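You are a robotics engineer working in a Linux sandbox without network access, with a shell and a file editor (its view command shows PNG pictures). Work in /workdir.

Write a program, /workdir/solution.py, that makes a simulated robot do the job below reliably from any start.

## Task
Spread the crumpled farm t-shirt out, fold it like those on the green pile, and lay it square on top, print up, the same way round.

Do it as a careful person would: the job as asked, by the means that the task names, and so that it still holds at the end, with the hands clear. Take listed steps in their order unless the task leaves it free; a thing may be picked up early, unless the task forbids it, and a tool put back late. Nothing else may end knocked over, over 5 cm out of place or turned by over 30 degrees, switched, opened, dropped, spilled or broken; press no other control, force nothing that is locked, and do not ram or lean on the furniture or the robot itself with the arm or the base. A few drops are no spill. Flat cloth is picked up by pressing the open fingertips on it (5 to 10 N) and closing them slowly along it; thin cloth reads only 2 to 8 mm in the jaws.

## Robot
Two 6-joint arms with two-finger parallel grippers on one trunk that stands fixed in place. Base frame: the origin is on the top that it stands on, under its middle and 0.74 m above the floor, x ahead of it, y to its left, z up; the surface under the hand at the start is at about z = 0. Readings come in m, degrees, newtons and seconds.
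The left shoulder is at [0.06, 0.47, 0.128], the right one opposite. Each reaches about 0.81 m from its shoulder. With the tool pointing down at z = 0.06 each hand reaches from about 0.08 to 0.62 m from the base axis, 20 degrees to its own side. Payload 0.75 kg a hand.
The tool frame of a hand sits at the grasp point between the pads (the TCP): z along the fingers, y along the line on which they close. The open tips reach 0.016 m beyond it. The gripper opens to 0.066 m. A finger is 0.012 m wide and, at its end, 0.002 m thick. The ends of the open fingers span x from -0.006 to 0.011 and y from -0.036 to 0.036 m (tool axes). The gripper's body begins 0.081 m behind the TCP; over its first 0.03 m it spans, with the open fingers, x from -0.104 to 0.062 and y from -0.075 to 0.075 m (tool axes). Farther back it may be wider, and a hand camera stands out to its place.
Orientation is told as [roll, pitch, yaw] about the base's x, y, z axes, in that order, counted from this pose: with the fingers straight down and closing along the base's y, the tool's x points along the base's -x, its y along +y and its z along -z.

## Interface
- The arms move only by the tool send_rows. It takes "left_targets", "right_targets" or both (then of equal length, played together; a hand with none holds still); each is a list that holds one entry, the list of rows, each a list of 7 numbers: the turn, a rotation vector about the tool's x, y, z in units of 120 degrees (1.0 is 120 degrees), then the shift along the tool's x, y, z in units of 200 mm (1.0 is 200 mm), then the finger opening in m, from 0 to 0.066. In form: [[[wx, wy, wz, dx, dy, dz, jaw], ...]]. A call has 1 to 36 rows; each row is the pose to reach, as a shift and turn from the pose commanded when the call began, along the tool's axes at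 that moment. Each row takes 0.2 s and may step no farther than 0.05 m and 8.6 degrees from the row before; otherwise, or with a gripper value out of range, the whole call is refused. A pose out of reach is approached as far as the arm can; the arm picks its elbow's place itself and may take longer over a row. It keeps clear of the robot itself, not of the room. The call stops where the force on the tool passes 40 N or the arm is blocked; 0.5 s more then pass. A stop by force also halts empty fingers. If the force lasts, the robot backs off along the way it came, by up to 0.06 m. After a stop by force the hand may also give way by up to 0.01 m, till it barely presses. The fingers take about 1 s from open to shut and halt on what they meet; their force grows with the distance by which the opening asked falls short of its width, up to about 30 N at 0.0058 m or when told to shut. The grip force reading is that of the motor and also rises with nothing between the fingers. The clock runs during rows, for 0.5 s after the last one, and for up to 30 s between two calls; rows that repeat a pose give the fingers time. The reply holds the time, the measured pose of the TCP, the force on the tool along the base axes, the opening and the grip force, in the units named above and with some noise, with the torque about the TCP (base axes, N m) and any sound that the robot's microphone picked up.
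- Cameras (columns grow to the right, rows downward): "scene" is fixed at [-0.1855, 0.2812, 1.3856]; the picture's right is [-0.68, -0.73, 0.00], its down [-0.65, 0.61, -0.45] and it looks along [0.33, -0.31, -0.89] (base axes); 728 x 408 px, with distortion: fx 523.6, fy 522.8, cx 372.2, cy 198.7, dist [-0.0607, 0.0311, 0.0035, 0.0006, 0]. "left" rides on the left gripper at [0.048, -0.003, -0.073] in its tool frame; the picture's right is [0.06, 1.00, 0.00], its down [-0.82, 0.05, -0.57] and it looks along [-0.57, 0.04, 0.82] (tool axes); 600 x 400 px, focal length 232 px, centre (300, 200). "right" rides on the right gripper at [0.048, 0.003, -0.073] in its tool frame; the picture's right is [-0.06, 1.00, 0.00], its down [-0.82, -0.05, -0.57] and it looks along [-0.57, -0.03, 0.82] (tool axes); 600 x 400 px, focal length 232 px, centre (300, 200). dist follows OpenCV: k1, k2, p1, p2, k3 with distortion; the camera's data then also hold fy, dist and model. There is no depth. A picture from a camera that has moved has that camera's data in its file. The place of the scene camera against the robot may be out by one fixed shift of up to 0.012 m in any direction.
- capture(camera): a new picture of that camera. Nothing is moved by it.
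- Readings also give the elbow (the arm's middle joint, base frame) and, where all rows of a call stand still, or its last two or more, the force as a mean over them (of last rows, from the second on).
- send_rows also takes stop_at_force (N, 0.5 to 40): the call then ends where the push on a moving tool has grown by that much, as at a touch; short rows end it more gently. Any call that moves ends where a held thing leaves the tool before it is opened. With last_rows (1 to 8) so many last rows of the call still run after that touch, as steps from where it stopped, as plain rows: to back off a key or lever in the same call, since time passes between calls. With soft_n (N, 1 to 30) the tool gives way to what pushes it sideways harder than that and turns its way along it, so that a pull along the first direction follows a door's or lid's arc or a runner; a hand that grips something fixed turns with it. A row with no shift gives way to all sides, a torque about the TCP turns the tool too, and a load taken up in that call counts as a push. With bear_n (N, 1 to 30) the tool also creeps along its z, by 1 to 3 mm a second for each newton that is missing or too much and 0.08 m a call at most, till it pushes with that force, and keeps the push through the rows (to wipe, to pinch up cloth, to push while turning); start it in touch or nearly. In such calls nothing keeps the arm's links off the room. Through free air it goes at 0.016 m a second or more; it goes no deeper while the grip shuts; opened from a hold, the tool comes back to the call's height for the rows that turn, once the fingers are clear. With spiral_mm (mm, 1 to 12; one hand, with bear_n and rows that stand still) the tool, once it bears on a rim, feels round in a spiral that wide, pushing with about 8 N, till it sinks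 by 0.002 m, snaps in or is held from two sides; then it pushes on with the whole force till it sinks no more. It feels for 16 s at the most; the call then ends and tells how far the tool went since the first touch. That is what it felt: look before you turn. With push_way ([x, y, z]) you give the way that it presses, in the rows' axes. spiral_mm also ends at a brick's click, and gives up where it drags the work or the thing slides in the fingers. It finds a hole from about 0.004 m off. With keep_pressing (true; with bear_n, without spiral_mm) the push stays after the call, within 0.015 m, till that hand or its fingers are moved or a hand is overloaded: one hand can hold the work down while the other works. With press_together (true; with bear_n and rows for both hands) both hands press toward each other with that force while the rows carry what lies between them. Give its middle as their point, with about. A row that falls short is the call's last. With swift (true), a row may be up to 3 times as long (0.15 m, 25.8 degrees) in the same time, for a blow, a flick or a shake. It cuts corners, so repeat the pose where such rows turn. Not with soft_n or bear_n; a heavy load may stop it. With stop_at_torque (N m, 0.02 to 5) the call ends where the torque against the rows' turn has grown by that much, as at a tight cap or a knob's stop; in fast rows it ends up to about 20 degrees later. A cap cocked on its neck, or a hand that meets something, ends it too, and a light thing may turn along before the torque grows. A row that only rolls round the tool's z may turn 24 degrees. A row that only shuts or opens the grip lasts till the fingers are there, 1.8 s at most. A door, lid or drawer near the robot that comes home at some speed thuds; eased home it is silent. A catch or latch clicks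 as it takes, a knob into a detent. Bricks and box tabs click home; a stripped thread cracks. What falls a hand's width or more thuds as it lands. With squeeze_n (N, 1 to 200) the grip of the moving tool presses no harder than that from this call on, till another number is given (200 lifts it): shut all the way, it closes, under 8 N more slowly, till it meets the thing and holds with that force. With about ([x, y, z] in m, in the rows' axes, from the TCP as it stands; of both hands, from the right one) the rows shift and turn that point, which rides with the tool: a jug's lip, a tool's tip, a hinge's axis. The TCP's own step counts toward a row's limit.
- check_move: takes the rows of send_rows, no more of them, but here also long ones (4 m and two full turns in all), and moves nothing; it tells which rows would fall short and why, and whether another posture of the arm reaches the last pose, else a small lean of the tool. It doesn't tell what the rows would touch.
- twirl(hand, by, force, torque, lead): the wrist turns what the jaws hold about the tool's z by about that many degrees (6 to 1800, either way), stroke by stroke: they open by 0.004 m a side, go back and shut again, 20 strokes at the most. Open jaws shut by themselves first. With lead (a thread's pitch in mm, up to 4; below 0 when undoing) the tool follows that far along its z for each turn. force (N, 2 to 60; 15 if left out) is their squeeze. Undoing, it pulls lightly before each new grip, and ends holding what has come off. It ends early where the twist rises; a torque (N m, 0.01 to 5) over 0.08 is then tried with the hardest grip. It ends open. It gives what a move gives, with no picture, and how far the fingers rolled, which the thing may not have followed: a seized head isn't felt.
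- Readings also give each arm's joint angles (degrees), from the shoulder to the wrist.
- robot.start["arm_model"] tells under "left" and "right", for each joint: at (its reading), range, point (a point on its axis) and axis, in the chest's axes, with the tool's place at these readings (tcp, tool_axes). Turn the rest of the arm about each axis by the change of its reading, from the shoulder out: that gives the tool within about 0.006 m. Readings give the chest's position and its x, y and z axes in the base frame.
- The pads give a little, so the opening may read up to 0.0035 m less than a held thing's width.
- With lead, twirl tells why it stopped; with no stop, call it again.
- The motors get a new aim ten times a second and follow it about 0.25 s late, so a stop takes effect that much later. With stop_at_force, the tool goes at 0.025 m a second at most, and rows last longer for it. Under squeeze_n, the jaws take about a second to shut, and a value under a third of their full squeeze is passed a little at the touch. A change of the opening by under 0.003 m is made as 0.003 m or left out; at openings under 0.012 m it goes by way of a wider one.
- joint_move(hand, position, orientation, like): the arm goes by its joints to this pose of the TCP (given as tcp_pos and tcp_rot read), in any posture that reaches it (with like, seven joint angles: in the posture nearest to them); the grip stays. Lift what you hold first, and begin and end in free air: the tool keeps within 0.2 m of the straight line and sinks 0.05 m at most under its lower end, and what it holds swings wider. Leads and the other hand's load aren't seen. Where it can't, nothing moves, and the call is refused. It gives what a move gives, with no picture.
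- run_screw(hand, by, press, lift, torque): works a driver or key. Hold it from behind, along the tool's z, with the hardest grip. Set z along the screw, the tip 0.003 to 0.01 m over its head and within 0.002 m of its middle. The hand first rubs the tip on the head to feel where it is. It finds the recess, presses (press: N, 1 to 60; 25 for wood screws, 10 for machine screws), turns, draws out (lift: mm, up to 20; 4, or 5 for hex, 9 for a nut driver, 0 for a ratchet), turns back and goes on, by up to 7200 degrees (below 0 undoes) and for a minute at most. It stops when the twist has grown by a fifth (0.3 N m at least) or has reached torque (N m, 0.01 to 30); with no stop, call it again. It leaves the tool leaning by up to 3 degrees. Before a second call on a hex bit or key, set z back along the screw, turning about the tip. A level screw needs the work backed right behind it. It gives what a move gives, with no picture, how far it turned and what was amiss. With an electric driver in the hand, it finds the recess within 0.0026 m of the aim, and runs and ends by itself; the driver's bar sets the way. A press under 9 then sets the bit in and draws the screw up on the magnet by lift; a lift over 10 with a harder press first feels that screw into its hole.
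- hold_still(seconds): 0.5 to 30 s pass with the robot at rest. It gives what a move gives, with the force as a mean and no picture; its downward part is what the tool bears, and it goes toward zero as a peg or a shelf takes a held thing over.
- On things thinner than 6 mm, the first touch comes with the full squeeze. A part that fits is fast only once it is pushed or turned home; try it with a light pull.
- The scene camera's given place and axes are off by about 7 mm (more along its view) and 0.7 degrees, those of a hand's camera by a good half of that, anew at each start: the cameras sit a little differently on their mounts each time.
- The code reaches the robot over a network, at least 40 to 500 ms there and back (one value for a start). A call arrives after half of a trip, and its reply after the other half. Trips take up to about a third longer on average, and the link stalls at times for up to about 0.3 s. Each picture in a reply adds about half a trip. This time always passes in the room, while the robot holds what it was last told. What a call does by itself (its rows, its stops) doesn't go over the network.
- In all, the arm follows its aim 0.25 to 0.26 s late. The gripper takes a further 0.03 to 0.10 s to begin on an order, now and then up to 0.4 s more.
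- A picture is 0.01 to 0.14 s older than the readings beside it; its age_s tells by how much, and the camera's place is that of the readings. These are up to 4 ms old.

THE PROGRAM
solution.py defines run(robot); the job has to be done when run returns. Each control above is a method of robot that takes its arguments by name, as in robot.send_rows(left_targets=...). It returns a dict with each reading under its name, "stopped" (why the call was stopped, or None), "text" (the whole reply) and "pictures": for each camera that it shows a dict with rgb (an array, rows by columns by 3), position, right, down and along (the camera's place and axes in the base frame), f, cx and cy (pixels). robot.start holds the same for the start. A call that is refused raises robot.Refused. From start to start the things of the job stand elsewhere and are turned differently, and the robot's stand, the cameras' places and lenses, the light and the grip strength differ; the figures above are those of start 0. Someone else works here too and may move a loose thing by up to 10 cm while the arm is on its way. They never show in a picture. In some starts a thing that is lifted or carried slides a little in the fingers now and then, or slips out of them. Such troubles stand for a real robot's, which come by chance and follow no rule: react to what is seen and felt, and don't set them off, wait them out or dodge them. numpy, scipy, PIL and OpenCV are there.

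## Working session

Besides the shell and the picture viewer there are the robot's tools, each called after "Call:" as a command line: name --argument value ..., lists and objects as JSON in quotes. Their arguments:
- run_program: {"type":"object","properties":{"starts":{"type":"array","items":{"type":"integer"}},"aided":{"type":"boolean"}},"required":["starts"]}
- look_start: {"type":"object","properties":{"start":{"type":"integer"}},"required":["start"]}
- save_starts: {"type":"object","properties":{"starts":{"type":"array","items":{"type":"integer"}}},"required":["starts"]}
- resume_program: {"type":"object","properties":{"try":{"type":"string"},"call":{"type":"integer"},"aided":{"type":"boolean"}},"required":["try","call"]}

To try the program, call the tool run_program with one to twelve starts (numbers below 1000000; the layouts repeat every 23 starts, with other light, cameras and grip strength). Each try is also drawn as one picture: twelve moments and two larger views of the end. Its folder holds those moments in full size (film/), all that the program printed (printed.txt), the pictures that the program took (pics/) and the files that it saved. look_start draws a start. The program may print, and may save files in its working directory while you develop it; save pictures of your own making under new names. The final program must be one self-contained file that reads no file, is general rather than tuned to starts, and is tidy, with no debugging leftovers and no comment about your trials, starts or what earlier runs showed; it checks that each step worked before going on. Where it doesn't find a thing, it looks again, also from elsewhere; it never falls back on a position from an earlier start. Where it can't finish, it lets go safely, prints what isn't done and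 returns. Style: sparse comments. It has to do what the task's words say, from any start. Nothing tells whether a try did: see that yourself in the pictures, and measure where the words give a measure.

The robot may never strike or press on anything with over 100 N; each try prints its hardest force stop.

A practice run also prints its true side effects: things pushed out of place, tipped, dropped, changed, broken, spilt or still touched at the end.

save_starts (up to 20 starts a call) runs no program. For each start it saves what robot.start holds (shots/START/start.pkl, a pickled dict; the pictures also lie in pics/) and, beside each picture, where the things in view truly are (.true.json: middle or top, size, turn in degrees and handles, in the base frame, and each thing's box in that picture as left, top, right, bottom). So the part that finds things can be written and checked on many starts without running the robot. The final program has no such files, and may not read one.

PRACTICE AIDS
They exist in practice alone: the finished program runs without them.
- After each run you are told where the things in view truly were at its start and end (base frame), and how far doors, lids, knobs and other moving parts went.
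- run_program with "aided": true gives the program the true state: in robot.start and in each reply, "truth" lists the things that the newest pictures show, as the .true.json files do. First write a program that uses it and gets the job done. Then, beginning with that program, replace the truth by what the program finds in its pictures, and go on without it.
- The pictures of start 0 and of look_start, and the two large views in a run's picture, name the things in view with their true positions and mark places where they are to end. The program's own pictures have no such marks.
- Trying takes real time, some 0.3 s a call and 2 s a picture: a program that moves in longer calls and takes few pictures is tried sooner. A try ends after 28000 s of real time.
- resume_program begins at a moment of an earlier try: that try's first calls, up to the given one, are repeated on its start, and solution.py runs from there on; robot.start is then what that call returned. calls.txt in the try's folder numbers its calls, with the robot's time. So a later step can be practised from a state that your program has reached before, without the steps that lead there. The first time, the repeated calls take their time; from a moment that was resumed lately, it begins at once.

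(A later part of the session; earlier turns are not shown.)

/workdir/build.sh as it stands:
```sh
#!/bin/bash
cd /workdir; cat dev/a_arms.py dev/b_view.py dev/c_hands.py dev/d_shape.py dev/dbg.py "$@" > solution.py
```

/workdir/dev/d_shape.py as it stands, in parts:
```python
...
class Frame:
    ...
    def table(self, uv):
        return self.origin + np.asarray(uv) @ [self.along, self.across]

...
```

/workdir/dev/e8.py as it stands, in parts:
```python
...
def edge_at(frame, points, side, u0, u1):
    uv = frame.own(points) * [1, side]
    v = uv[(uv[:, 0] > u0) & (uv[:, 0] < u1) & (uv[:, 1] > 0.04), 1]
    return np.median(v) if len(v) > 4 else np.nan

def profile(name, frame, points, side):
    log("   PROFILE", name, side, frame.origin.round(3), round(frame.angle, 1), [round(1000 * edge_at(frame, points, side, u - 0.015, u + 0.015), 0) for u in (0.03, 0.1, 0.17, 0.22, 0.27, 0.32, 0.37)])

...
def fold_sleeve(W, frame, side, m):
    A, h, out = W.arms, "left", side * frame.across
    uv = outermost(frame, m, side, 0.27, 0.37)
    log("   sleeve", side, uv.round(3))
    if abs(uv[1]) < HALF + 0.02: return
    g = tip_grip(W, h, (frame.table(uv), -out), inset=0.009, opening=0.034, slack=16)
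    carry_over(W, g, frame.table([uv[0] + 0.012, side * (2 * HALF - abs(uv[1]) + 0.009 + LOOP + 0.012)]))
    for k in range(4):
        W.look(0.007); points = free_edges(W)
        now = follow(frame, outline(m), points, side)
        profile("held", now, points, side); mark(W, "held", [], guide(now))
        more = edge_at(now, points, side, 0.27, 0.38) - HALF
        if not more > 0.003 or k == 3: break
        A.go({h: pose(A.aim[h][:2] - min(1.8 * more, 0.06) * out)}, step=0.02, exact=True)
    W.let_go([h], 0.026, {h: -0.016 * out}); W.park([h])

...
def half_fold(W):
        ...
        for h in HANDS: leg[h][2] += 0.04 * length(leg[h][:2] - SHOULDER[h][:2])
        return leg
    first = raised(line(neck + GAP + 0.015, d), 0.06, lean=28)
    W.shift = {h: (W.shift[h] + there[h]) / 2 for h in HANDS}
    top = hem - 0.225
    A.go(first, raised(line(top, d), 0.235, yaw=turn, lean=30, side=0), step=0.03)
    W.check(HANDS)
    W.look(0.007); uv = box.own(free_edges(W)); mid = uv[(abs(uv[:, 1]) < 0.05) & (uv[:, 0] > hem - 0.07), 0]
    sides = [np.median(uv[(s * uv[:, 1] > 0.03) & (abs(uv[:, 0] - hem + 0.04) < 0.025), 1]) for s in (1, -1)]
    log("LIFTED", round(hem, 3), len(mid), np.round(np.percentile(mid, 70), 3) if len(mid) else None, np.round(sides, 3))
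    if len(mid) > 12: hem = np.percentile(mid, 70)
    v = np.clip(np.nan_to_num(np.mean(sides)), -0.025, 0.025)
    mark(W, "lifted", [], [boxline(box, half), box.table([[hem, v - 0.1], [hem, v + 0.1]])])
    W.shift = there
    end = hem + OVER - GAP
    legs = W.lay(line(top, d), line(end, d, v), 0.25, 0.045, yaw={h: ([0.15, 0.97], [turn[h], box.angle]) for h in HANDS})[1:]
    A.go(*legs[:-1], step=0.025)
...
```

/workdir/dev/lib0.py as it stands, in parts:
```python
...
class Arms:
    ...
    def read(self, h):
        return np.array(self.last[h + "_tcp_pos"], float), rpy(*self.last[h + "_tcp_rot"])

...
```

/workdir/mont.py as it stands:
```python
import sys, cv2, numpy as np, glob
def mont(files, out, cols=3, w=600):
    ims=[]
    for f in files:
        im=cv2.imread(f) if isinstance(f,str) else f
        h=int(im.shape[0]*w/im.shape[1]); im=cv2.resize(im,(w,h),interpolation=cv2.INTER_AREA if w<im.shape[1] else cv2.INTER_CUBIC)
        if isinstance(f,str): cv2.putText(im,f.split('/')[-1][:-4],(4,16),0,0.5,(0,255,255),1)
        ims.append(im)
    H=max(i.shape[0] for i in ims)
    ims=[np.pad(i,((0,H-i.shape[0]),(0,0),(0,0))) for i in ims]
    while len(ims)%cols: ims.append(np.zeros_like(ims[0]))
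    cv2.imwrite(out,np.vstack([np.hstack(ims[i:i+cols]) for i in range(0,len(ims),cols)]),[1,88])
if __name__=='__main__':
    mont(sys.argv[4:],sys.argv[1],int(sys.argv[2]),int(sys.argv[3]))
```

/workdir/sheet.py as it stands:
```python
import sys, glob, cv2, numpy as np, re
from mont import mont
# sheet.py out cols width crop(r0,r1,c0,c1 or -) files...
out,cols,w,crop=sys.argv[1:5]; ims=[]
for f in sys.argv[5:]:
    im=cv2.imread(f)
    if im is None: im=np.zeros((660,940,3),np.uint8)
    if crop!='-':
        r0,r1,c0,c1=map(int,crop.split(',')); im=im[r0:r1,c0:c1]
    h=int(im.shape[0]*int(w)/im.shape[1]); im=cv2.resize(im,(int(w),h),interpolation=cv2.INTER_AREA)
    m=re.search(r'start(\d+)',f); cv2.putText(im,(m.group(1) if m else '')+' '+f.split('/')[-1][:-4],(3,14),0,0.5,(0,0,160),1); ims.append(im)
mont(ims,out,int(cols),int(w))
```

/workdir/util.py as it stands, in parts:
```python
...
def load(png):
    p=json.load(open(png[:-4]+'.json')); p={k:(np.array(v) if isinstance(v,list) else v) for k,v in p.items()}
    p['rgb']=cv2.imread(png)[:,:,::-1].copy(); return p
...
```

```bash
cd /workdir && python3 - <<'EOF'
s=open('dev/e8.py').read()
s=s.replace("[round(1000 * edge_at(frame, points, side, u - 0.015, u + 0.015), 0) for u in (0.03, 0.1, 0.17, 0.22, 0.27, 0.32, 0.37)])","' '.join('%4.0f' % (1000 * edge_at(frame, points, side, u - 0.015, u + 0.015)) for u in (0.03, 0.1, 0.17, 0.22, 0.27, 0.32, 0.37)))")
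s=s.replace("* out)}, step=0.02, exact=True)","* out)}, step=0.02)")
s=s.replace("sides = [np.median(uv[(s * uv[:, 1] > 0.03) & (abs(uv[:, 0] - hem + 0.04) < 0.025), 1]) for s in (1, -1)]","sides = [s * edge_at(box, box.table(uv), s, hem - 0.065, hem - 0.015) for s in (1, -1)]")
open('dev/e8.py','w').write(s)
EOF
./build.sh dev/e8.py && python3 /tmp/t1.py | tail -3
```

```text
== transfer
t 325.0 rows 7 tight (-0.007, 'right', 6, [0.08, -0.34, 0.11, -0.21, -22.0, -0.0, 0.0])
   cpu 1.8 robot 36.0
```

Call:
run_program --starts '[0,1,2,3,4,5,6,9,10,13,15,17]' --aided true

```text
start 0: the program ran to its end; ended at 278 s after 143 calls; force stops 0; side effects: none; picture: runs/013_start0/film.png
truly, at the start (base frame, m): green farm t-shirt middle [0.224, 0.186, 0.036], its own corners (two of the hem, then the upper outer ends) [[0.203, 0.164, 0.002], [0.225, 0.214, 0.002], [0.215, 0.273, 0.001], [0.266, 0.142, 0.001]], the middle of its top edge [0.216, 0.228, 0.056], 17% lying open; castings tin middle [0.552, -0.46, 0.37], turned -82.0 degrees; castings tin middle [0.544, -0.388, 0.37], turned -83.0 degrees; castings tin middle [0.551, -0.316, 0.37], turned -94.0 degrees; castings tin middle [0.545, -0.244, 0.37], turned -99.0 degrees; worm tea bottle middle [0.548, 0.14, 0.395], turned -90.0 degrees; castings tin middle [0.551, -0.172, 0.37], turned -91.0 degrees; folded green t-shirt middle [0.153, -0.233, 0.031], turned -89.0 degrees; folded green t-shirt middle [0.151, -0.23, 0.01], turned -91.0 degrees; worm tea bottle middle [0.549, 0.08, 0.395], turned -99.0 degrees
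truly, at the end (base frame, m): green farm t-shirt middle [0.147, -0.23, 0.057], its own corners (two of the hem, then the upper outer ends) [[0.212, -0.138, 0.045], [0.227, -0.304, 0.06], [0.109, -0.335, 0.046], [0.179, -0.16, 0.057]], the middle of its top edge [0.256, -0.234, 0.037], 28% lying open; castings tin middle [0.552, -0.46, 0.37], turned -82.0 degrees; castings tin middle [0.544, -0.388, 0.37], turned -83.0 degrees; castings tin middle [0.551, -0.316, 0.37], turned -94.0 degrees; folded green t-shirt middle [0.116, -0.234, 0.031], turned -88.0 degrees; folded green t-shirt middle [0.149, -0.23, 0.01], turned -91.0 degrees; castings tin middle [0.545, -0.244, 0.37], turned -99.0 degrees; castings tin middle [0.551, -0.172, 0.37], turned -91.0 degrees

start 1: the program ran to its end; ended at 302 s after 159 calls; force stops 0; side effects: none; picture: runs/013_start1/film.png
truly, at the start (base frame, m): green farm t-shirt middle [0.152, 0.222, 0.036], its own corners (two of the hem, then the upper outer ends) [[0.139, 0.194, 0.002], [0.144, 0.249, 0.002], [0.115, 0.302, 0.001], [0.206, 0.195, 0.001]], the middle of its top edge [0.131, 0.26, 0.056], 17% lying open; castings tin middle [0.552, -0.46, 0.37], turned -82.0 degrees; castings tin middle [0.544, -0.388, 0.37], turned -83.0 degrees; castings tin middle [0.551, -0.316, 0.37], turned -94.0 degrees; castings tin middle [0.545, -0.244, 0.37], turned -99.0 degrees; castings tin middle [0.551, -0.172, 0.37], turned -91.0 degrees; worm tea bottle middle [0.547, 0.02, 0.395], turned -95.0 degrees; folded green t-shirt middle [0.153, -0.233, 0.031], turned -89.0 degrees; folded green t-shirt middle [0.151, -0.23, 0.01], turned -91.0 degrees; worm tea bottle middle [0.55, -0.04, 0.395],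 turned -84.0 degrees; worm tea bottle middle [0.546, -0.1, 0.395], turned -82.0 degrees
truly, at the end (base frame, m): green farm t-shirt middle [0.139, -0.241, 0.054], its own corners (two of the hem, then the upper outer ends) [[0.201, -0.276, 0.059], [0.182, -0.167, 0.061], [0.159, -0.205, 0.059], [0.118, -0.33, 0.001]], the middle of its top edge [0.232, -0.232, 0.029], 27% lying open; castings tin middle [0.552, -0.46, 0.37], turned -82.0 degrees; castings tin middle [0.544, -0.388, 0.37], turned -83.0 degrees; castings tin middle [0.551, -0.316, 0.37], turned -94.0 degrees; folded green t-shirt middle [0.144, -0.228, 0.01], turned -91.0 degrees; folded green t-shirt middle [0.094, -0.236, 0.031], turned -85.0 degrees; castings tin middle [0.545, -0.244, 0.37], turned -99.0 degrees; castings tin middle [0.551, -0.172, 0.37], turned -91.0 degrees

start 2: the program ran to its end; ended at 194 s after 86 calls; force stops 0; side effects: none; picture: runs/013_start2/film.png
truly, at the start (base frame, m): green farm t-shirt middle [0.21, 0.228, 0.036], its own corners (two of the hem, then the upper outer ends) [[0.186, 0.21, 0.002], [0.216, 0.257, 0.002], [0.215, 0.317, 0.001], [0.245, 0.179, 0.001]], the middle of its top edge [0.209, 0.272, 0.056], 17% lying open; castings tin middle [0.594, -0.388, 0.37], turned -83.0 degrees; folded green t-shirt middle [0.203, -0.233, 0.031], turned -89.0 degrees; folded green t-shirt middle [0.201, -0.23, 0.01], turned -91.0 degrees; worm tea bottle middle [0.598, 0.14, 0.395], turned -90.0 degrees
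truly, at the end (base frame, m): green farm t-shirt middle [0.356, 0.126, 0.005], its own corners (two of the hem, then the upper outer ends) [[0.56, 0.276, 0.014], [0.535, 0.017, 0.021], [0.317, -0.064, 0.008], [0.228, 0.349, 0.008]], the middle of its top edge [0.157, 0.104, 0.004], 90% lying open; folded green t-shirt middle [0.203, -0.233, 0.031], turned -89.0 degrees; folded green t-shirt middle [0.201, -0.23, 0.01], turned -91.0 degrees; castings tin middle [0.594, -0.388, 0.37], turned -83.0 degrees

start 3: the program ran to its end; ended at 283 s after 138 calls; force stops 0; side effects: none; picture: runs/013_start3/film.png
truly, at the start (base frame, m): green farm t-shirt middle [0.229, 0.204, 0.036], its own corners (two of the hem, then the upper outer ends) [[0.208, 0.182, 0.002], [0.231, 0.232, 0.002], [0.22, 0.291, 0.001], [0.271, 0.16, 0.001]], the middle of its top edge [0.221, 0.246, 0.056], 17% lying open; worm tea bottle middle [0.548, 0.14, 0.395], turned -90.0 degrees; castings tin middle [0.545, -0.244, 0.37], turned -99.0 degrees; worm tea bottle middle [0.549, 0.08, 0.395], turned -99.0 degrees; castings tin middle [0.551, -0.172, 0.37], turned -91.0 degrees; folded green t-shirt middle [0.153, -0.233, 0.031], turned -89.0 degrees; folded green t-shirt middle [0.151, -0.23, 0.01], turned -91.0 degrees; worm tea bottle middle [0.547, 0.02, 0.395], turned -95.0 degrees
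truly, at the end (base frame, m): green farm t-shirt middle [0.14, -0.232, 0.043], its own corners (two of the hem, then the upper outer ends) [[0.232, -0.181, 0.053], [0.213, -0.357, 0.005], [0.174, -0.284, 0.046], [0.151, -0.11, 0.001]], the middle of its top edge [0.262, -0.225, 0.041], 36% lying open; folded green t-shirt middle [0.14, -0.224, 0.031], turned -92.0 degrees; folded green t-shirt middle [0.149, -0.227, 0.01], turned -93.0 degrees; castings tin middle [0.545, -0.244, 0.37], turned -99.0 degrees; castings tin middle [0.551, -0.172, 0.37], turned -91.0 degrees

start 4: the program ran to its end; ended at 272 s after 145 calls; force stops 0; side effects: none; picture: runs/013_start4/film.png
truly, at the start (base frame, m): green farm t-shirt middle [0.274, 0.243, 0.036], its own corners (two of the hem, then the upper outer ends) [[0.255, 0.22, 0.002], [0.273, 0.272, 0.002], [0.257, 0.33, 0.001], [0.32, 0.204, 0.001]], the middle of its top edge [0.262, 0.285, 0.056], 18% lying open; castings tin middle [0.602, -0.46, 0.37], turned -82.0 degrees; castings tin middle [0.594, -0.388, 0.37], turned -83.0 degrees; castings tin middle [0.601, -0.316, 0.37], turned -94.0 degrees; castings tin middle [0.595, -0.244, 0.37], turned -99.0 degrees; folded green t-shirt middle [0.203, -0.233, 0.031], turned -89.0 degrees; folded green t-shirt middle [0.201, -0.23, 0.01], turned -91.0 degrees; castings tin middle [0.601, -0.172, 0.37], turned -91.0 degrees; worm tea bottle middle [0.597, 0.02, 0.395], turned -95.0 degrees
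truly, at the end (base frame, m): green farm t-shirt middle [0.188, -0.231, 0.056], its own corners (two of the hem, then the upper outer ends) [[0.264, -0.146, 0.057], [0.275, -0.284, 0.047], [0.159, -0.333, 0.056], [0.208, -0.18, 0.057]], the middle of its top edge [0.299, -0.227, 0.022], 28% lying open; folded green t-shirt middle [0.162, -0.224, 0.031], turned -90.0 degrees; folded green t-shirt middle [0.192, -0.223, 0.01], turned -92.0 degrees; castings tin middle [0.594, -0.388, 0.37], turned -83.0 degrees; castings tin middle [0.602, -0.46, 0.37], turned -82.0 degrees; castings tin middle [0.601, -0.316, 0.37], turned -94.0 degrees; castings tin middle [0.595, -0.244, 0.37], turned -99.0 degrees; castings tin middle [0.601, -0.172, 0.37], turned -91.0 degrees

start 5: the program crashed; ended at 285 s after 139 calls; force stops 0; side effects: none; picture: runs/013_start5/film.png
truly, at the start (base frame, m): green farm t-shirt middle [0.151, 0.211, 0.036], its own corners (two of the hem, then the upper outer ends) [[0.136, 0.185, 0.002], [0.146, 0.239, 0.002], [0.122, 0.294, 0.001], [0.203, 0.179, 0.001]], the middle of its top edge [0.133, 0.25, 0.056], 17% lying open; castings tin middle [0.552, -0.46, 0.37], turned -82.0 degrees; castings tin middle [0.544, -0.388, 0.37], turned -83.0 degrees; castings tin middle [0.551, -0.316, 0.37], turned -94.0 degrees; worm tea bottle middle [0.548, 0.14, 0.395], turned -90.0 degrees; castings tin middle [0.545, -0.244, 0.37], turned -99.0 degrees; worm tea bottle middle [0.549, 0.08, 0.395], turned -99.0 degrees; castings tin middle [0.551, -0.172, 0.37], turned -91.0 degrees; folded green t-shirt middle [0.153, -0.233, 0.031], turned -89.0 degrees; folded green t-shirt middle [0.151, -0.23, 0.01], turned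 -91.0 degrees; worm tea bottle middle [0.547, 0.02, 0.395], turned -95.0 degrees; worm tea bottle middle [0.546, -0.1, 0.395], turned -82.0 degrees
truly, at the end (base frame, m): green farm t-shirt middle [0.145, -0.252, 0.042], its own corners (two of the hem, then the upper outer ends) [[0.246, -0.243, 0.052], [0.209, -0.341, 0.027], [0.138, -0.348, 0.023], [0.174, -0.076, 0.001]], the middle of its top edge [0.263, -0.272, 0.044], 37% lying open; castings tin middle [0.544, -0.388, 0.37], turned -83.0 degrees; castings tin middle [0.552, -0.46, 0.37], turned -82.0 degrees; folded green t-shirt middle [0.158, -0.227, 0.031], turned -93.0 degrees; folded green t-shirt middle [0.154, -0.227, 0.01], turned -94.0 degrees; castings tin middle [0.551, -0.316, 0.37], turned -94.0 degrees; castings tin middle [0.545, -0.244, 0.37], turned -99.0 degrees; castings tin middle [0.551, -0.172, 0.37], turned -91.0 degrees
ice.
  return _methods._mean(a, axis=axis, dtype=dtype,
  ret = ret.dtype.type(ret / rcount)
Traceback (most recent call last):
  File "solution.py", line 992, in run
    (safely(W, half_fold) or safely(W, half_fold)) and (safely(W, transfer) or safely(W, transfer))
                                                                               ~~~~~~^^^^^^^^^^^^^
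  File "solution.py", line 782, in safely
    f(W, *a, **k)
    ~^^^^^^^^^^^^
  File "solution.py", line 946, in transfer
    d = pinch_sides(W, edges, 0, 0.016, bite=0.022, opening=0.038, slack=8, dip=V["dip"]) + 0.01
        ~~~~~~~~~~~^^^^^^^^^^^^^^^^^^^^^^^^^^^^^^^^^^^^^^^^^^^^^^^^^^^^^^^^^^^^^^^^^^^^^^
  File "solution.py", line 691, in pinch_sides
    r = W.pinch(edge_grip(W, "right", edges["right"], inward, yaws, **k), thick)
                ~~~~~~~~~^^^^^^^^^^^^^^^^^^^^^^^^^^^^^^^^^^^^^^^^^^^^^^^
  File "solution.py", line 685, in edge_grip
    return W.grip(h, edge + (bite - opening / 2) * inward, yaws, slack, opening, opening / 2 * inward, dip * inward)
           ~~~~~~^^^^^^^^^^^^^^^^^^^^^^^^^^^^^^^^^^^^^^^^^^^^^^^^^^^^^^^^^^^^^^^^^^^^^^^^^^^^^^^^^^^^^^^^^^^^^^^^^^^
  File "solution.py", line 397, in grip
    room = np.min([clearance(hand, poses + pose((0, 0), dz, 0, 0, 0, 0), self.arms.wall[hand], other)
                   ~~~~~~~~~^^^^^^^^^^^^^^^^^^^^^^^^^^^^^^^^^^^^^^^^^^^^^^^^^^^^^^^^^^^^^^^^^^^^^^^^^
  File "solution.py", line 98, in clearance
    c, room = arm_shape(hand, poses)
              ~~~~~~~~~^^^^^^^^^^^^^
  File "solution.py", line 78, in arm_shape
    p, R = poses[..., :3], orientation(hand, poses)
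                           ~~~~~~~~~~~^^^^^^^^^^^^^
  File "solution.py", line 73, in orientation
    return ((tilt * spin).as_matrix() @ FINGERS_DOWN).reshape(*poses.shape[:-1], 3, 3)
             ~~~~~^~~~~~
  File "scipy/spatial/transform/_rotation.pyx", line 2692, in scipy.spatial.transform._rotation.Rotation.__mul__
  File "scipy/spatial/transform/_rotation.pyx", line 870, in scipy.spatial.transform._rotation.Rotation.__init__
ValueError: Found zero norm quaternions in `quat`.

start 6: the program ran to its end; ended at 274 s after 142 calls; force stops 0; side effects: none; picture: runs/013_start6/film.png
truly, at the start (base frame, m): green farm t-shirt middle [0.189, 0.205, 0.036], its own corners (two of the hem, then the upper outer ends) [[0.182, 0.176, 0.002], [0.177, 0.231, 0.002], [0.138, 0.277, 0.001], [0.248, 0.189, 0.001]], the middle of its top edge [0.161, 0.238, 0.056], 17% lying open; castings tin middle [0.552, -0.46, 0.37], turned -82.0 degrees; castings tin middle [0.544, -0.388, 0.37], turned -83.0 degrees; castings tin middle [0.551, -0.316, 0.37], turned -94.0 degrees; worm tea bottle middle [0.548, 0.14, 0.395], turned -90.0 degrees; castings tin middle [0.545, -0.244, 0.37], turned -99.0 degrees; worm tea bottle middle [0.549, 0.08, 0.395], turned -99.0 degrees; castings tin middle [0.551, -0.172, 0.37], turned -91.0 degrees; folded green t-shirt middle [0.153, -0.233, 0.031], turned -89.0 degrees; worm tea bottle middle [0.547, 0.02, 0.395], turned -95.0 degrees; folded green t-shirt middle [0.151, -0.23, 0.01], turned -91.0 degrees; worm tea bottle middle [0.546, -0.1, 0.395], turned -82.0 degrees
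truly, at the end (base frame, m): green farm t-shirt middle [0.139, -0.248, 0.047], its own corners (two of the hem, then the upper outer ends) [[0.231, -0.252, 0.053], [0.192, -0.329, 0.027], [0.149, -0.311, 0.05], [0.185, -0.126, 0.013]], the middle of its top edge [0.249, -0.263, 0.052], 34% lying open; castings tin middle [0.544, -0.388, 0.37], turned -83.0 degrees; castings tin middle [0.552, -0.46, 0.37], turned -82.0 degrees; folded green t-shirt middle [0.153, -0.224, 0.031], turned -91.0 degrees; castings tin middle [0.551, -0.316, 0.37], turned -94.0 degrees; folded green t-shirt middle [0.152, -0.223, 0.01], turned -94.0 degrees; castings tin middle [0.545, -0.244, 0.37], turned -99.0 degrees; castings tin middle [0.551, -0.172, 0.37], turned -91.0 degrees

start 9: the program ran to its end; ended at 306 s after 153 calls; force stops 0; side effects: farm tee is still touched; picture: runs/013_start9/film.png
truly, at the start (base frame, m): green farm t-shirt middle [0.2, 0.182, 0.036], its own corners (two of the hem, then the upper outer ends) [[0.184, 0.157, 0.002], [0.196, 0.211, 0.002], [0.173, 0.266, 0.001], [0.251, 0.149, 0.001]], the middle of its top edge [0.183, 0.223, 0.056], 18% lying open; castings tin middle [0.552, -0.46, 0.37], turned -82.0 degrees; castings tin middle [0.544, -0.388, 0.37], turned -83.0 degrees; castings tin middle [0.551, -0.316, 0.37], turned -94.0 degrees; castings tin middle [0.545, -0.244, 0.37], turned -99.0 degrees; worm tea bottle middle [0.548, 0.14, 0.395], turned -90.0 degrees; castings tin middle [0.551, -0.172, 0.37], turned -91.0 degrees; worm tea bottle middle [0.549, 0.08, 0.395], turned -99.0 degrees; folded green t-shirt middle [0.153, -0.233, 0.031], turned -89.0 degrees; folded green t-shirt middle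 [0.151, -0.23, 0.01], turned -91.0 degrees; worm tea bottle middle [0.546, -0.1, 0.395], turned -82.0 degrees
truly, at the end (base frame, m): green farm t-shirt middle [0.147, -0.256, 0.043], its own corners (two of the hem, then the upper outer ends) [[0.253, -0.297, 0.009], [0.159, -0.406, 0.014], [0.138, -0.344, 0.033], [0.074, -0.062, 0.01]], the middle of its top edge [0.236, -0.224, 0.019], 33% lying open; castings tin middle [0.544, -0.388, 0.37], turned -83.0 degrees; castings tin middle [0.552, -0.46, 0.37], turned -82.0 degrees; castings tin middle [0.551, -0.316, 0.37], turned -94.0 degrees; folded green t-shirt middle [0.112, -0.224, 0.01], turned -98.0 degrees; folded green t-shirt middle [0.084, -0.216, 0.031], turned -102.0 degrees; castings tin middle [0.545, -0.244, 0.37], turned -99.0 degrees; castings tin middle [0.551, -0.172, 0.37], turned -91.0 degrees

start 10: the program ran to its end; ended at 194 s after 89 calls; force stops 0; side effects: none; picture: runs/013_start10/film.png
truly, at the start (base frame, m): green farm t-shirt middle [0.157, 0.212, 0.036], its own corners (two of the hem, then the upper outer ends) [[0.151, 0.182, 0.002], [0.143, 0.237, 0.002], [0.102, 0.28, 0.001], [0.216, 0.199, 0.001]], the middle of its top edge [0.127, 0.243, 0.056], 17% lying open; castings tin middle [0.552, -0.46, 0.37], turned -82.0 degrees; castings tin middle [0.544, -0.388, 0.37], turned -83.0 degrees; castings tin middle [0.551, -0.316, 0.37], turned -94.0 degrees; castings tin middle [0.545, -0.244, 0.37], turned -99.0 degrees; castings tin middle [0.551, -0.172, 0.37], turned -91.0 degrees; folded green t-shirt middle [0.153, -0.233, 0.031], turned -89.0 degrees; folded green t-shirt middle [0.151, -0.23, 0.01], turned -91.0 degrees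; worm tea bottle middle [0.548, 0.14, 0.395], turned -90.0 degrees
truly, at the end (base frame, m): green farm t-shirt middle [0.282, 0.184, 0.005], its own corners (two of the hem, then the upper outer ends) [[0.495, 0.289, 0.016], [0.489, 0.024, 0.013], [0.146, -0.041, 0.009], [0.167, 0.341, 0.016]], the middle of its top edge [0.083, 0.204, 0.002], 89% lying open; castings tin middle [0.552, -0.46, 0.37], turned -82.0 degrees; castings tin middle [0.544, -0.388, 0.37], turned -83.0 degrees; folded green t-shirt middle [0.153, -0.233, 0.031], turned -89.0 degrees; castings tin middle [0.551, -0.316, 0.37], turned -94.0 degrees; folded green t-shirt middle [0.151, -0.23, 0.01], turned -91.0 degrees; castings tin middle [0.545, -0.244, 0.37], turned -99.0 degrees; castings tin middle [0.551, -0.172, 0.37], turned -91.0 degrees

start 13: the program crashed; ended at 294 s after 142 calls; force stops 0; side effects: none; picture: runs/013_start13/film.png
truly, at the start (base frame, m): green farm t-shirt middle [0.206, 0.208, 0.036], its own corners (two of the hem, then the upper outer ends) [[0.192, 0.181, 0.002], [0.199, 0.236, 0.002], [0.172, 0.29, 0.001], [0.259, 0.179, 0.001]], the middle of its top edge [0.186, 0.247, 0.056], 17% lying open; castings tin middle [0.552, -0.46, 0.37], turned -82.0 degrees; castings tin middle [0.544, -0.388, 0.37], turned -83.0 degrees; castings tin middle [0.551, -0.316, 0.37], turned -94.0 degrees; castings tin middle [0.545, -0.244, 0.37], turned -99.0 degrees; castings tin middle [0.551, -0.172, 0.37], turned -91.0 degrees; folded green t-shirt middle [0.153, -0.233, 0.031], turned -89.0 degrees; folded green t-shirt middle [0.151, -0.23, 0.01], turned -91.0 degrees; worm tea bottle middle [0.55, -0.04, 0.395], turned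 -84.0 degrees; worm tea bottle middle [0.546, -0.1, 0.395], turned -82.0 degrees
truly, at the end (base frame, m): green farm t-shirt middle [0.138, -0.255, 0.042], its own corners (two of the hem, then the upper outer ends) [[0.213, -0.211, 0.033], [0.217, -0.287, 0.02], [0.141, -0.305, 0.03], [0.183, -0.165, 0.03]], the middle of its top edge [0.232, -0.263, 0.028], 27% lying open; folded green t-shirt middle [0.018, -0.199, 0.031], turned -105.0 degrees; folded green t-shirt middle [0.104, -0.23, 0.01], turned -99.0 degrees
Traceback (most recent call last):
  File "solution.py", line 782, in safely
    f(W, *a, **k)
    ~^^^^^^^^^^^^
  File "solution.py", line 976, in transfer
    W.let_go(HANDS, 0.03, {"left": 0.02 * pile.across, "right": -0.012 * pile.across})
    ~~~~~~~~^^^^^^^^^^^^^^^^^^^^^^^^^^^^^^^^^^^^^^^^^^^^^^^^^^^^^^^^^^^^^^^^^^^^^^^^^^
  File "solution.py", line 474, in let_go
    arms.go(*legs, {h: pose(away[h], away[h][2]) for h in hands}, exact=True)
    ~~~~~~~^^^^^^^^^^^^^^^^^^^^^^^^^^^^^^^^^^^^^^^^^^^^^^^^^^^^^^^^^^^^^^^^^^
  File "solution.py", line 164, in go
    self._send({h: rows[h][part] for h in hands}, options)
    ~~~~~~~~~~^^^^^^^^^^^^^^^^^^^^^^^^^^^^^^^^^^^^^^^^^^^^
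  File "solution.py", line 220, in _send
    raise Trouble(str(trouble))
<run_path>.Trouble: stopped in row 7 (right hand): the arm was blocked (upper arm on something outside); the commanded pose is now the measured one

During handling of the above exception, another exception occurred:

Traceback (most recent call last):
  File "solution.py", line 992, in run
    (safely(W, half_fold) or safely(W, half_fold)) and (safely(W, transfer) or safely(W, transfer))
                                                        ~~~~~~^^^^^^^^^^^^^
  File "solution.py", line 785, in safely
    log("trouble", e); W.let_go(HANDS); W.park()
                       ~~~~~~~~^^^^^^^
  File "solution.py", line 474, in let_go
    arms.go(*legs, {h: pose(away[h], away[h][2]) for h in hands}, exact=True)
    ~~~~~~~^^^^^^^^^^^^^^^^^^^^^^^^^^^^^^^^^^^^^^^^^^^^^^^^^^^^^^^^^^^^^^^^^^
  File "solution.py", line 164, in go
    self._send({h: rows[h][part] for h in hands}, options)
    ~~~~~~~~~~^^^^^^^^^^^^^^^^^^^^^^^^^^^^^^^^^^^^^^^^^^^^
  File "solution.py", line 220, in _send
    raise Trouble(str(trouble))
<run_path>.Trouble: stopped in row 3 (right hand): the arm was blocked (upper arm on something outside); the commanded pose is now the measured one

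start 15: the program ran to its end; ended at 297 s after 157 calls; force stops 0; side effects: tee pile was pushed out of place; picture: runs/013_start15/film.png
truly, at the start (base frame, m): green farm t-shirt middle [0.135, 0.247, 0.036], its own corners (two of the hem, then the upper outer ends) [[0.122, 0.219, 0.002], [0.127, 0.274, 0.002], [0.099, 0.327, 0.001], [0.189, 0.219, 0.001]], the middle of its top edge [0.114, 0.285, 0.056], 17% lying open; castings tin middle [0.552, -0.46, 0.37], turned -82.0 degrees; castings tin middle [0.544, -0.388, 0.37], turned -83.0 degrees; castings tin middle [0.551, -0.316, 0.37], turned -94.0 degrees; castings tin middle [0.545, -0.244, 0.37], turned -99.0 degrees; worm tea bottle middle [0.548, 0.14, 0.395], turned -90.0 degrees; castings tin middle [0.551, -0.172, 0.37], turned -91.0 degrees; folded green t-shirt middle [0.153, -0.233, 0.031], turned -89.0 degrees; worm tea bottle middle [0.549, 0.08, 0.395], turned -99.0 degrees; folded green t-shirt middle [0.151, -0.23, 0.01], turned -91.0 degrees; worm tea bottle middle [0.546, -0.1, 0.395], turned -82.0 degrees
truly, at the end (base frame, m): green farm t-shirt middle [0.169, -0.227, 0.04], its own corners (two of the hem, then the upper outer ends) [[0.259, -0.205, 0.008], [0.2, -0.337, 0.021], [0.126, -0.304, 0.054], [0.19, -0.063, 0.001]], the middle of its top edge [0.273, -0.264, 0.002], 35% lying open; castings tin middle [0.544, -0.388, 0.37], turned -83.0 degrees; castings tin middle [0.552, -0.46, 0.37], turned -82.0 degrees; castings tin middle [0.551, -0.316, 0.37], turned -94.0 degrees; folded green t-shirt middle [0.12, -0.225, 0.01], turned -100.0 degrees; castings tin middle [0.545, -0.244, 0.37], turned -99.0 degrees; folded green t-shirt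 middle [0.074, -0.203, 0.031], turned -105.0 degrees; castings tin middle [0.551, -0.172, 0.37], turned -91.0 degrees

start 17: the program ran to its end; ended at 321 s after 139 calls; force stops 0; side effects: farm tee is still touched; picture: runs/013_start17/film.png
truly, at the start (base frame, m): green farm t-shirt middle [0.225, 0.185, 0.036], its own corners (two of the hem, then the upper outer ends) [[0.211, 0.158, 0.002], [0.218, 0.213, 0.002], [0.19, 0.266, 0.001], [0.279, 0.157, 0.001]], the middle of its top edge [0.204, 0.224, 0.056], 18% lying open; worm tea bottle middle [0.548, 0.14, 0.395], turned -90.0 degrees; worm tea bottle middle [0.549, 0.08, 0.395], turned -99.0 degrees; folded green t-shirt middle [0.153, -0.233, 0.031], turned -89.0 degrees; folded green t-shirt middle [0.151, -0.23, 0.01], turned -91.0 degrees; worm tea bottle middle [0.547, 0.02, 0.395], turned -95.0 degrees; worm tea bottle middle [0.546, -0.1, 0.395], turned -82.0 degrees
truly, at the end (base frame, m): green farm t-shirt middle [0.164, -0.268, 0.03], its own corners (two of the hem, then the upper outer ends) [[0.259, -0.24, 0.016], [0.215, -0.327, 0.006], [0.143, -0.338, 0.021], [0.115, -0.119, 0.022]], the middle of its top edge [0.266, -0.268, 0.004], 28% lying open; folded green t-shirt middle [0.09, -0.223, 0.01], turned -110.0 degrees; folded green t-shirt middle [0.045, -0.2, 0.031], turned -116.0 degrees
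```

```bash
cd /workdir
python3 sheet.py v/a.jpg 6 310 0,660,140,940 $(for s in 0 1 4 3 6 13; do for n in lifted over half slid mid done; do ls runs/013_start$s/s*_$n.jpg 2>/dev/null| tail -1 | grep . || echo none; done; done)
```

```text
[ WARN:0@0.167] global loadsave.cpp:275 findDecoder imread_('none'): can't open/read file: check file path/integrity
```

View /workdir/v/a.jpg

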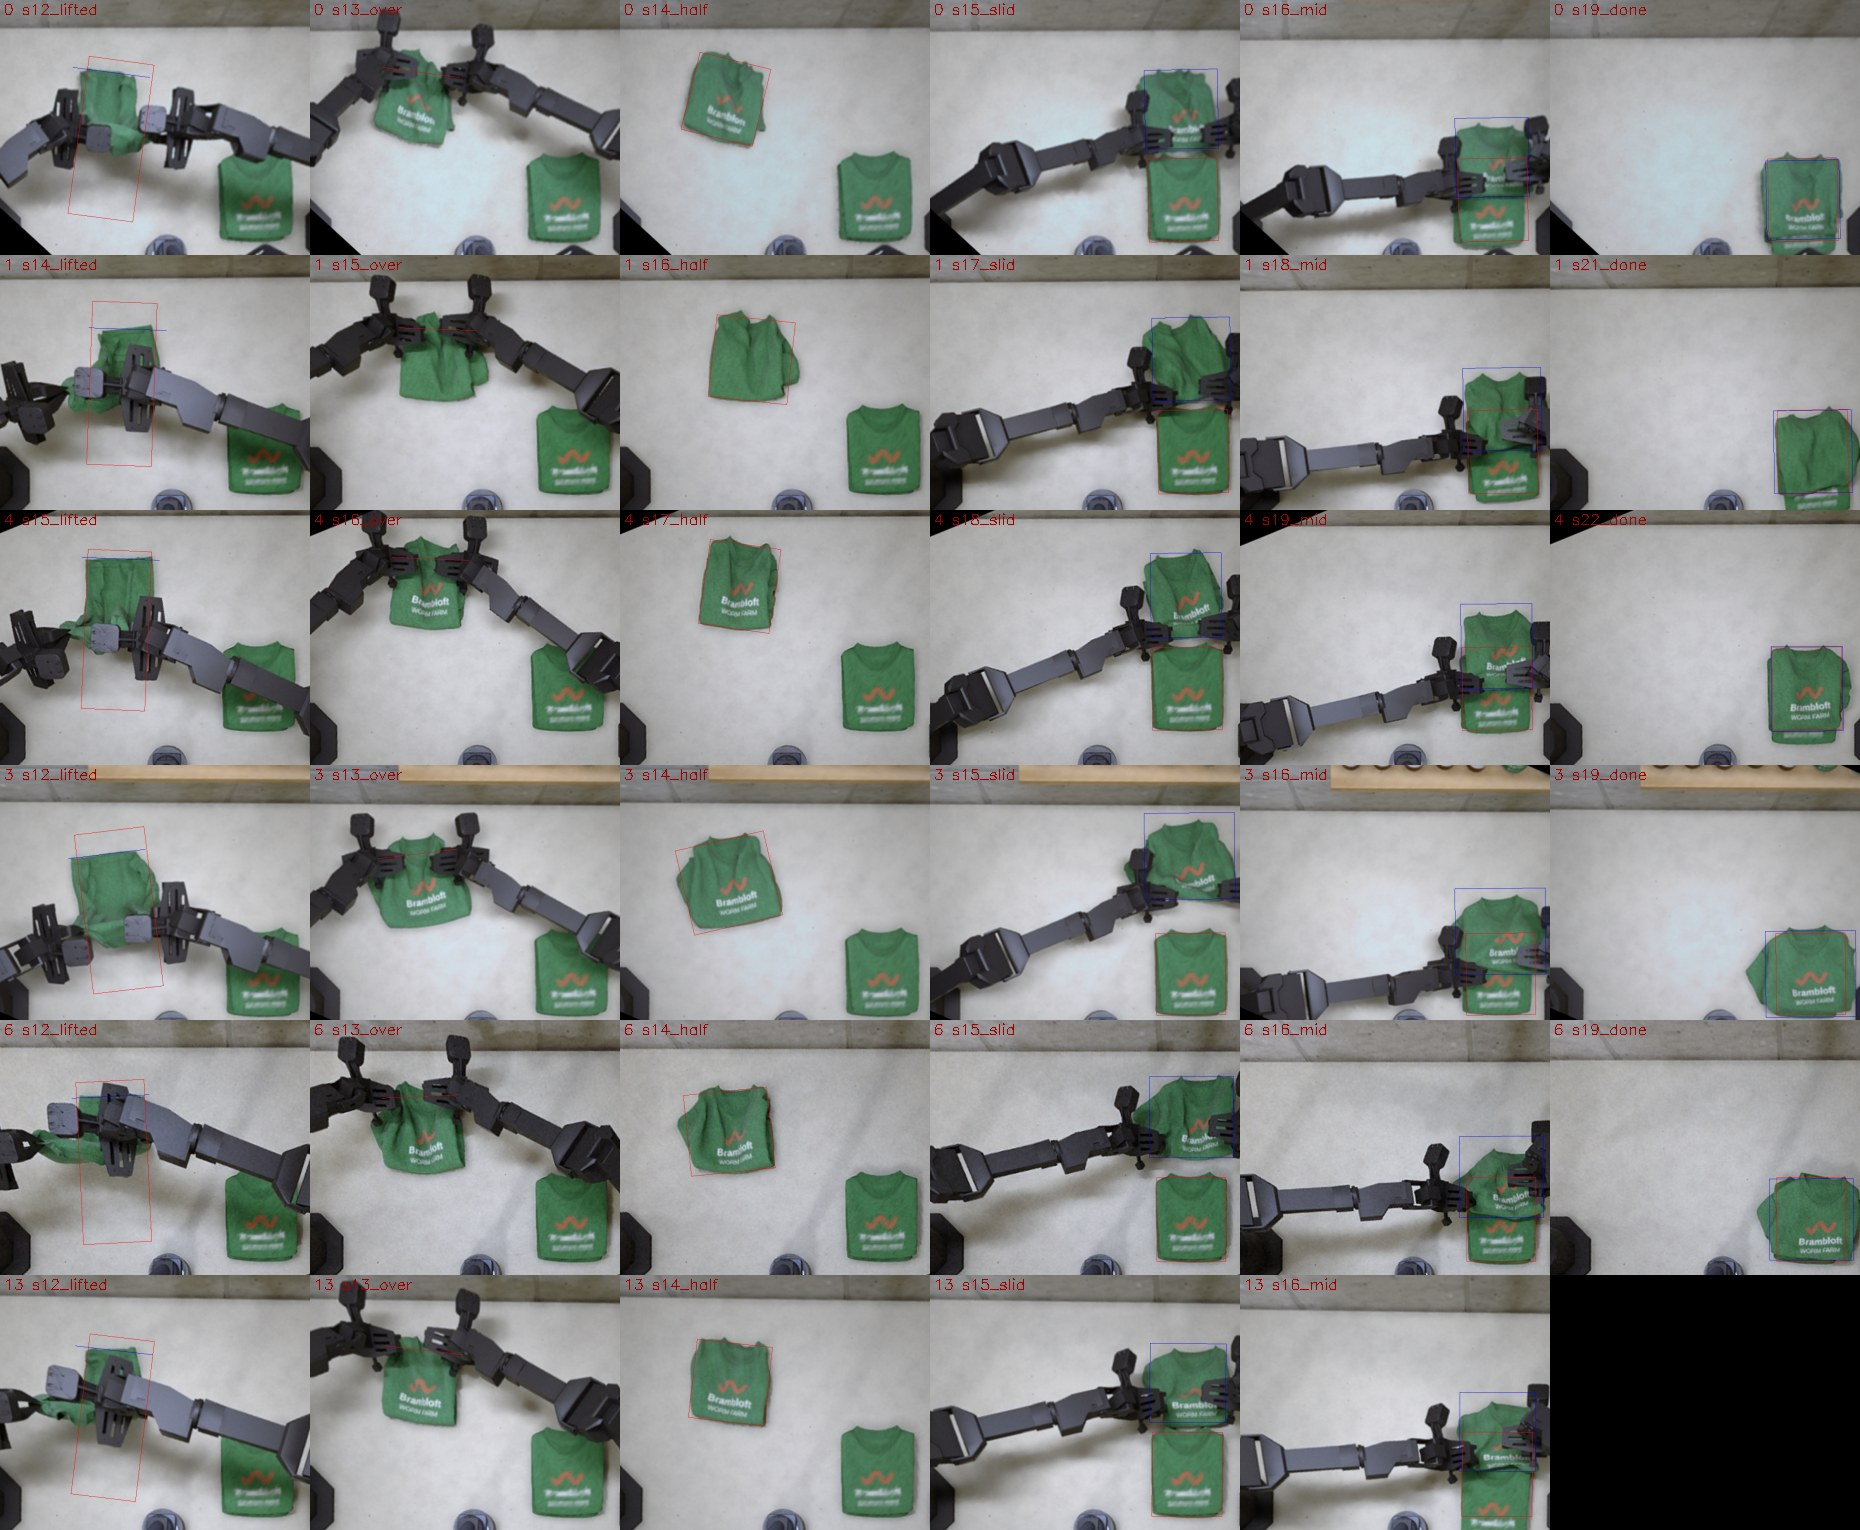

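```bash
cd /workdir && python3 - <<'EOF'
import json
for s in (0,1,3,4,5,6,9,13,15,17):
    R=json.load(open(f'runs/013_start{s}/recs.json'))
    out=[]
    for r in R[-9:]:
        P=sorted([t['centre'] for t in r['truth'] or [] if t['name'].startswith('folded')],key=lambda c:-c[2])
        out.append(r['cam'][0]+':'+'/'.join(f"{p[0]*1000:.0f}" for p in P))
    print(s,' '.join(out))
EOF
for s in 0 4 6 13; do echo == $s; grep -A40 "^PILE" runs/013_start$s/log.txt | grep -B1 "pic scene\|SEEN" | grep -v "pic \|^--" | sed 's/wall=[0-9]* stop=None//; s/array//g' | cut -c1-230; done
```

```text
0 l:153/151 r:153/151 s:153/151 s:141/149 s:116/149 s:116/149 l:116/149 r:116/149 s:116/149
1 l:153/151 r:153/151 s:153/151 s:129/147 s:94/144 s:94/144 l:94/144 r:94/144 s:94/144
3 l:153/151 r:153/151 s:153/151 s:149/151 s:140 s:140 l:140/149 r:140/149 s:140/149
4 l:203/201 r:203/201 s:203/201 s:191/199 s:164/195 s:164/195 l:164/195 r:164/195 s:162/192
5 l:153/151 r:153/151 s:153/151 s:153/151 s:153/151 s:153/151 l:153/151 r:153/151 s:158/154
6 l:153/151 r:153/151 s:153/151 s:153/151 s:153/151 s:153/151 l:153/151 r:153/151 s:153/152
9 l:153/151 r:153/151 s:153/151 s:136/148 s:115/139 s:84/112 l:84/112 r:84/112 s:84/112
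13 l:153/151 l:153/151 r:153/151 s:153/151 s:80 s:33 s:20 l:20 r:20
15 s:153/151 s:100/136 s:64/117 s:56/110 l:56/110 r:56/110 s:56/110 r:56/110 r:70/118
17 l:153/151 r:153/151 s:153/151 s:113/128 s:68/101 s:46 l:46/90 r:46/90 s:45/90
== 0
#130 send_rows t=263.4  [] | l p=[0.2899, -0.1512, 0.0301] r=[-38.7, -13.2, 5.2] F=[-2.4, 7.3, 0.9] w=0.0048 g=30.2 | r p=[0.3025, -0.3061, 0.0379] r=[7.9, -12.6, -0.1] F=[2.3, 2.5, -0.1] w=0.0051 g=29.9 
   SEEN slid [-0.01   0.002] [([-0.   , -0.007,  0.012]), ([-0.002, -0.003,  0.004])]
#132 send_rows t=266.2  [] | l p=[0.1697, -0.1574, 0.0684] r=[-39.3, -6.3, 2.9] F=[1.0, -7.5, -1.2] w=0.0048 g=30.4 | r p=[0.179, -0.3144, 0.0893] r=[-10.1, 6.7, 0.4] F=[-0.8, -2.5, -2.2] w=0.005 g=29.5 
   SEEN mid [-0.008 -0.008] [([-0.004, -0.003,  0.027]), ([-0.003,  0.003,  0.006])]
#134 send_rows t=268.2  [] | l p=[0.0959, -0.1541, 0.0617] r=[-40.3, -1.9, 2.0] F=[2.6, -6.6, 0.1] w=0.0048 g=29.9 | r p=[0.1028, -0.3041, 0.0776] r=[-17.7, 3.4, 0.2] F=[1.4, 0.9, 2.3] w=0.0048 g=30.2 
   SEEN short [ 0.003 -0.016] [([-0.011, -0.002,  0.02 ]), ([-0.007, -0.002,  0.004])]
#136 send_rows t=269.7  [] | l p=[0.0658, -0.1403, 0.0621] r=[-40.7, 0.2, 1.3] F=[1.4, -6.5, -0.4] w=0.0048 g=29.9 | r p=[0.0749, -0.2962, 0.0665] r=[-19.0, -0.7, 0.6] F=[6.3, -4.6, 14.3] w=0.0048 g=30.2 
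   SEEN there [ 0.    -0.008] [([-0.013, -0.   ,  0.019]), ([-0.012,  0.005,  0.004])]
#142 send_rows t=278.2  [] | l p=[0.266, 0.546, 0.1917] r=[-0.4, 0.3, 20.1] F=[-2.0, -0.9, -2.2] w=0.0304 g=0.0 | r p=[0.3069, -0.4494, 0.1932] r=[-0.1, 4.6, 4.8] F=[-3.4, 0.1, -1.5] w=0.03 g=0.0 
   SEEN done [-0.    -0.007] [([0.004, 0.004, 0.008]), ([ 0.003, -0.001,  0.007])]
== 4
#132 send_rows t=257.6  [] | l p=[0.3402, -0.1592, 0.0484] r=[-38.2, -15.7, 5.7] F=[-3.5, 7.9, 0.8] w=0.0048 g=23.8 | r p=[0.3501, -0.3024, 0.0538] r=[7.6, -13.2, -0.4] F=[3.0, 2.5, -2.8] w=0.0042 g=33.0 
   SEEN slid [-0.004  0.003] [([ 0.   , -0.007,  0.013]), ([-0.004,  0.001,  0.007])]
#134 send_rows t=260.4  [] | l p=[0.2118, -0.1644, 0.0911] r=[-39.1, -9.2, 3.2] F=[2.8, -8.5, -0.5] w=0.0048 g=24.4 | r p=[0.2166, -0.3089, 0.1063] r=[-3.2, 1.8, 0.5] F=[-1.7, -1.2, -1.0] w=0.0042 g=32.5 
   SEEN mid [-0.007 -0.014] [([-0.003, -0.003,  0.024]), ([-0.003,  0.006,  0.009])]
#136 send_rows t=262.5  [] | l p=[0.144, -0.1563, 0.0688] r=[-41.0, -4.9, 3.3] F=[3.2, -6.0, 2.6] w=0.0051 g=24.5 | r p=[0.1412, -0.2958, 0.0758] r=[-12.5, 4.3, 0.1] F=[1.0, 0.8, 1.9] w=0.0042 g=33.4 
   SEEN short [ 0.003 -0.005] [([-0.015, -0.003,  0.013]), ([-0.007,  0.002,  0.006])]
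#138 send_rows t=264.0  [] | l p=[0.1129, -0.1528, 0.0666] r=[-45.3, -3.1, 2.4] F=[3.4, -6.2, 2.8] w=0.0051 g=24.7 | r p=[0.1112, -0.2928, 0.0668] r=[-13.8, 1.6, -0.1] F=[5.1, 1.9, 7.9] w=0.0042 g=32.7 
   SEEN there [0.    0.002] [([-0.017, -0.002,  0.013]), ([-0.01 ,  0.004,  0.005])]
#144 send_rows t=272.1  [] | l p=[0.2655, 0.5475, 0.1909] r=[-0.5, 0.3, 20.2] F=[-2.2, -1.6, -2.7] w=0.0297 g=0.0 | r p=[0.3084, -0.4524, 0.1923] r=[0.0, 4.2, 4.8] F=[-3.5, 0.9, -1.4] w=0.0303 g=0.0 
   SEEN done [-0.001  0.001] [([0.005, 0.003, 0.009]), ([0.002, 0.002, 0.008])]
== 6
#129 send_rows t=259.1  [] | l p=[0.3468, -0.1435, 0.0329] r=[-38.0, -16.5, 5.6] F=[-3.1, 6.6, 0.6] w=0.0033 g=33.0 | r p=[0.3518, -0.3353, 0.0368] r=[6.2, -13.5, -0.8] F=[2.8, 3.2, -2.3] w=0.003 g=33.0 
   SEEN slid [-0.    -0.008] [([-0.003, -0.008,  0.009]), ([-0.002,  0.001,  0.005])]
#131 send_rows t=262.3  [] | l p=[0.1927, -0.1467, 0.0918] r=[-39.3, -8.3, 2.5] F=[2.3, -6.8, -1.3] w=0.0033 g=33.2 | r p=[0.1988, -0.3347, 0.1114] r=[-8.8, 7.7, -0.6] F=[2.5, 1.3, -0.5] w=0.003 g=32.7 
   SEEN mid [-0.007  0.001] [([-0.004, -0.005,  0.023]), ([-0.004,  0.   ,  0.004])]
#133 send_rows t=264.3  [] | l p=[0.1165, -0.1477, 0.0672] r=[-40.5, -4.1, 1.2] F=[1.8, -4.2, 0.2] w=0.0033 g=32.9 | r p=[0.1191, -0.3362, 0.0786] r=[-20.6, 7.4, -1.5] F=[0.7, 1.6, 1.6] w=0.003 g=32.5 
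   SEEN short [0. 0.] [([-0.008, -0.005,  0.015]), ([-0.004,  0.001,  0.003])]
#135 send_rows t=265.8  [] | l p=[0.0896, -0.148, 0.0652] r=[-40.5, -2.3, 0.7] F=[1.4, -3.0, 0.2] w=0.0033 g=33.5 | r p=[0.0921, -0.334, 0.0678] r=[-25.2, 3.4, -0.9] F=[4.3, -1.2, 8.1] w=0.003 g=32.9 
   SEEN there [0. 0.] [([-0.011, -0.005,  0.016]), ([-0.007, -0.001,  0.002])]
#141 send_rows t=273.6  [] | l p=[0.2687, 0.5477, 0.1936] r=[-0.8, 0.2, 20.1] F=[-2.3, -1.0, -2.2] w=0.0303 g=0.1 | r p=[0.3063, -0.4487, 0.1958] r=[-0.2, 0.7, 4.9] F=[-3.4, 0.3, -2.5] w=0.03 g=0.1 
   SEEN done [ 0.001 -0.015] [([0.001, 0.002, 0.006]), ([ 0.004, -0.001,  0.004])]
== 13
#131 send_rows t=282.8  [] | l p=[0.2992, -0.1662, 0.0513] r=[-38.8, -14.4, 4.4] F=[-2.1, 6.2, -0.7] w=0.0033 g=25.9 | r p=[0.3215, -0.3217, 0.0569] r=[7.2, -13.0, -1.0] F=[4.0, 2.5, -0.3] w=0.0063 g=12.2 
   SEEN slid [-0.006 -0.011] [([ 0.008, -0.007,  0.01 ]), ([-0.004, -0.001,  0.004])]
#133 send_rows t=285.5  [] | l p=[0.1752, -0.1705, 0.0714] r=[-39.5, -8.0, 2.1] F=[1.6, -7.4, -1.8] w=0.0033 g=26.0 | r p=[0.1955, -0.3236, 0.0906] r=[-6.7, 4.9, -0.5] F=[-1.0, -2.4, -0.8] w=0.0063 g=12.2 
   SEEN mid [0. 0.] [([ 0.005, -0.002,  0.024]), ([-0.004,  0.002,  0.004])]
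#135 send_rows t=287.4  [] | l p=[0.1008, -0.1697, 0.0632] r=[-40.2, -3.7, 0.9] F=[1.3, -7.6, 0.8] w=0.0033 g=25.8 | r p=[0.1187, -0.3198, 0.0781] r=[-16.8, 4.9, -1.0] F=[2.1, 1.4, 2.4] w=0.0063 g=12.3 
   SEEN short [0. 0.] [([-0.   , -0.002,  0.019]), ([-0.007, -0.002,  0.004])]
#137 send_rows t=289.0  [] | l p=[0.0732, -0.1699, 0.0621] r=[-40.5, -2.1, 0.6] F=[1.3, -6.3, 0.2] w=0.0033 g=25.9 | r p=[0.0933, -0.3197, 0.0699] r=[-17.5, 0.9, -1.2] F=[7.8, -1.4, 16.4] w=0.0059 g=12.2 
   SEEN there [0. 0.] [([-0.003, -0.002,  0.019]), ([-0.012, -0.002,  0.   ])]
```

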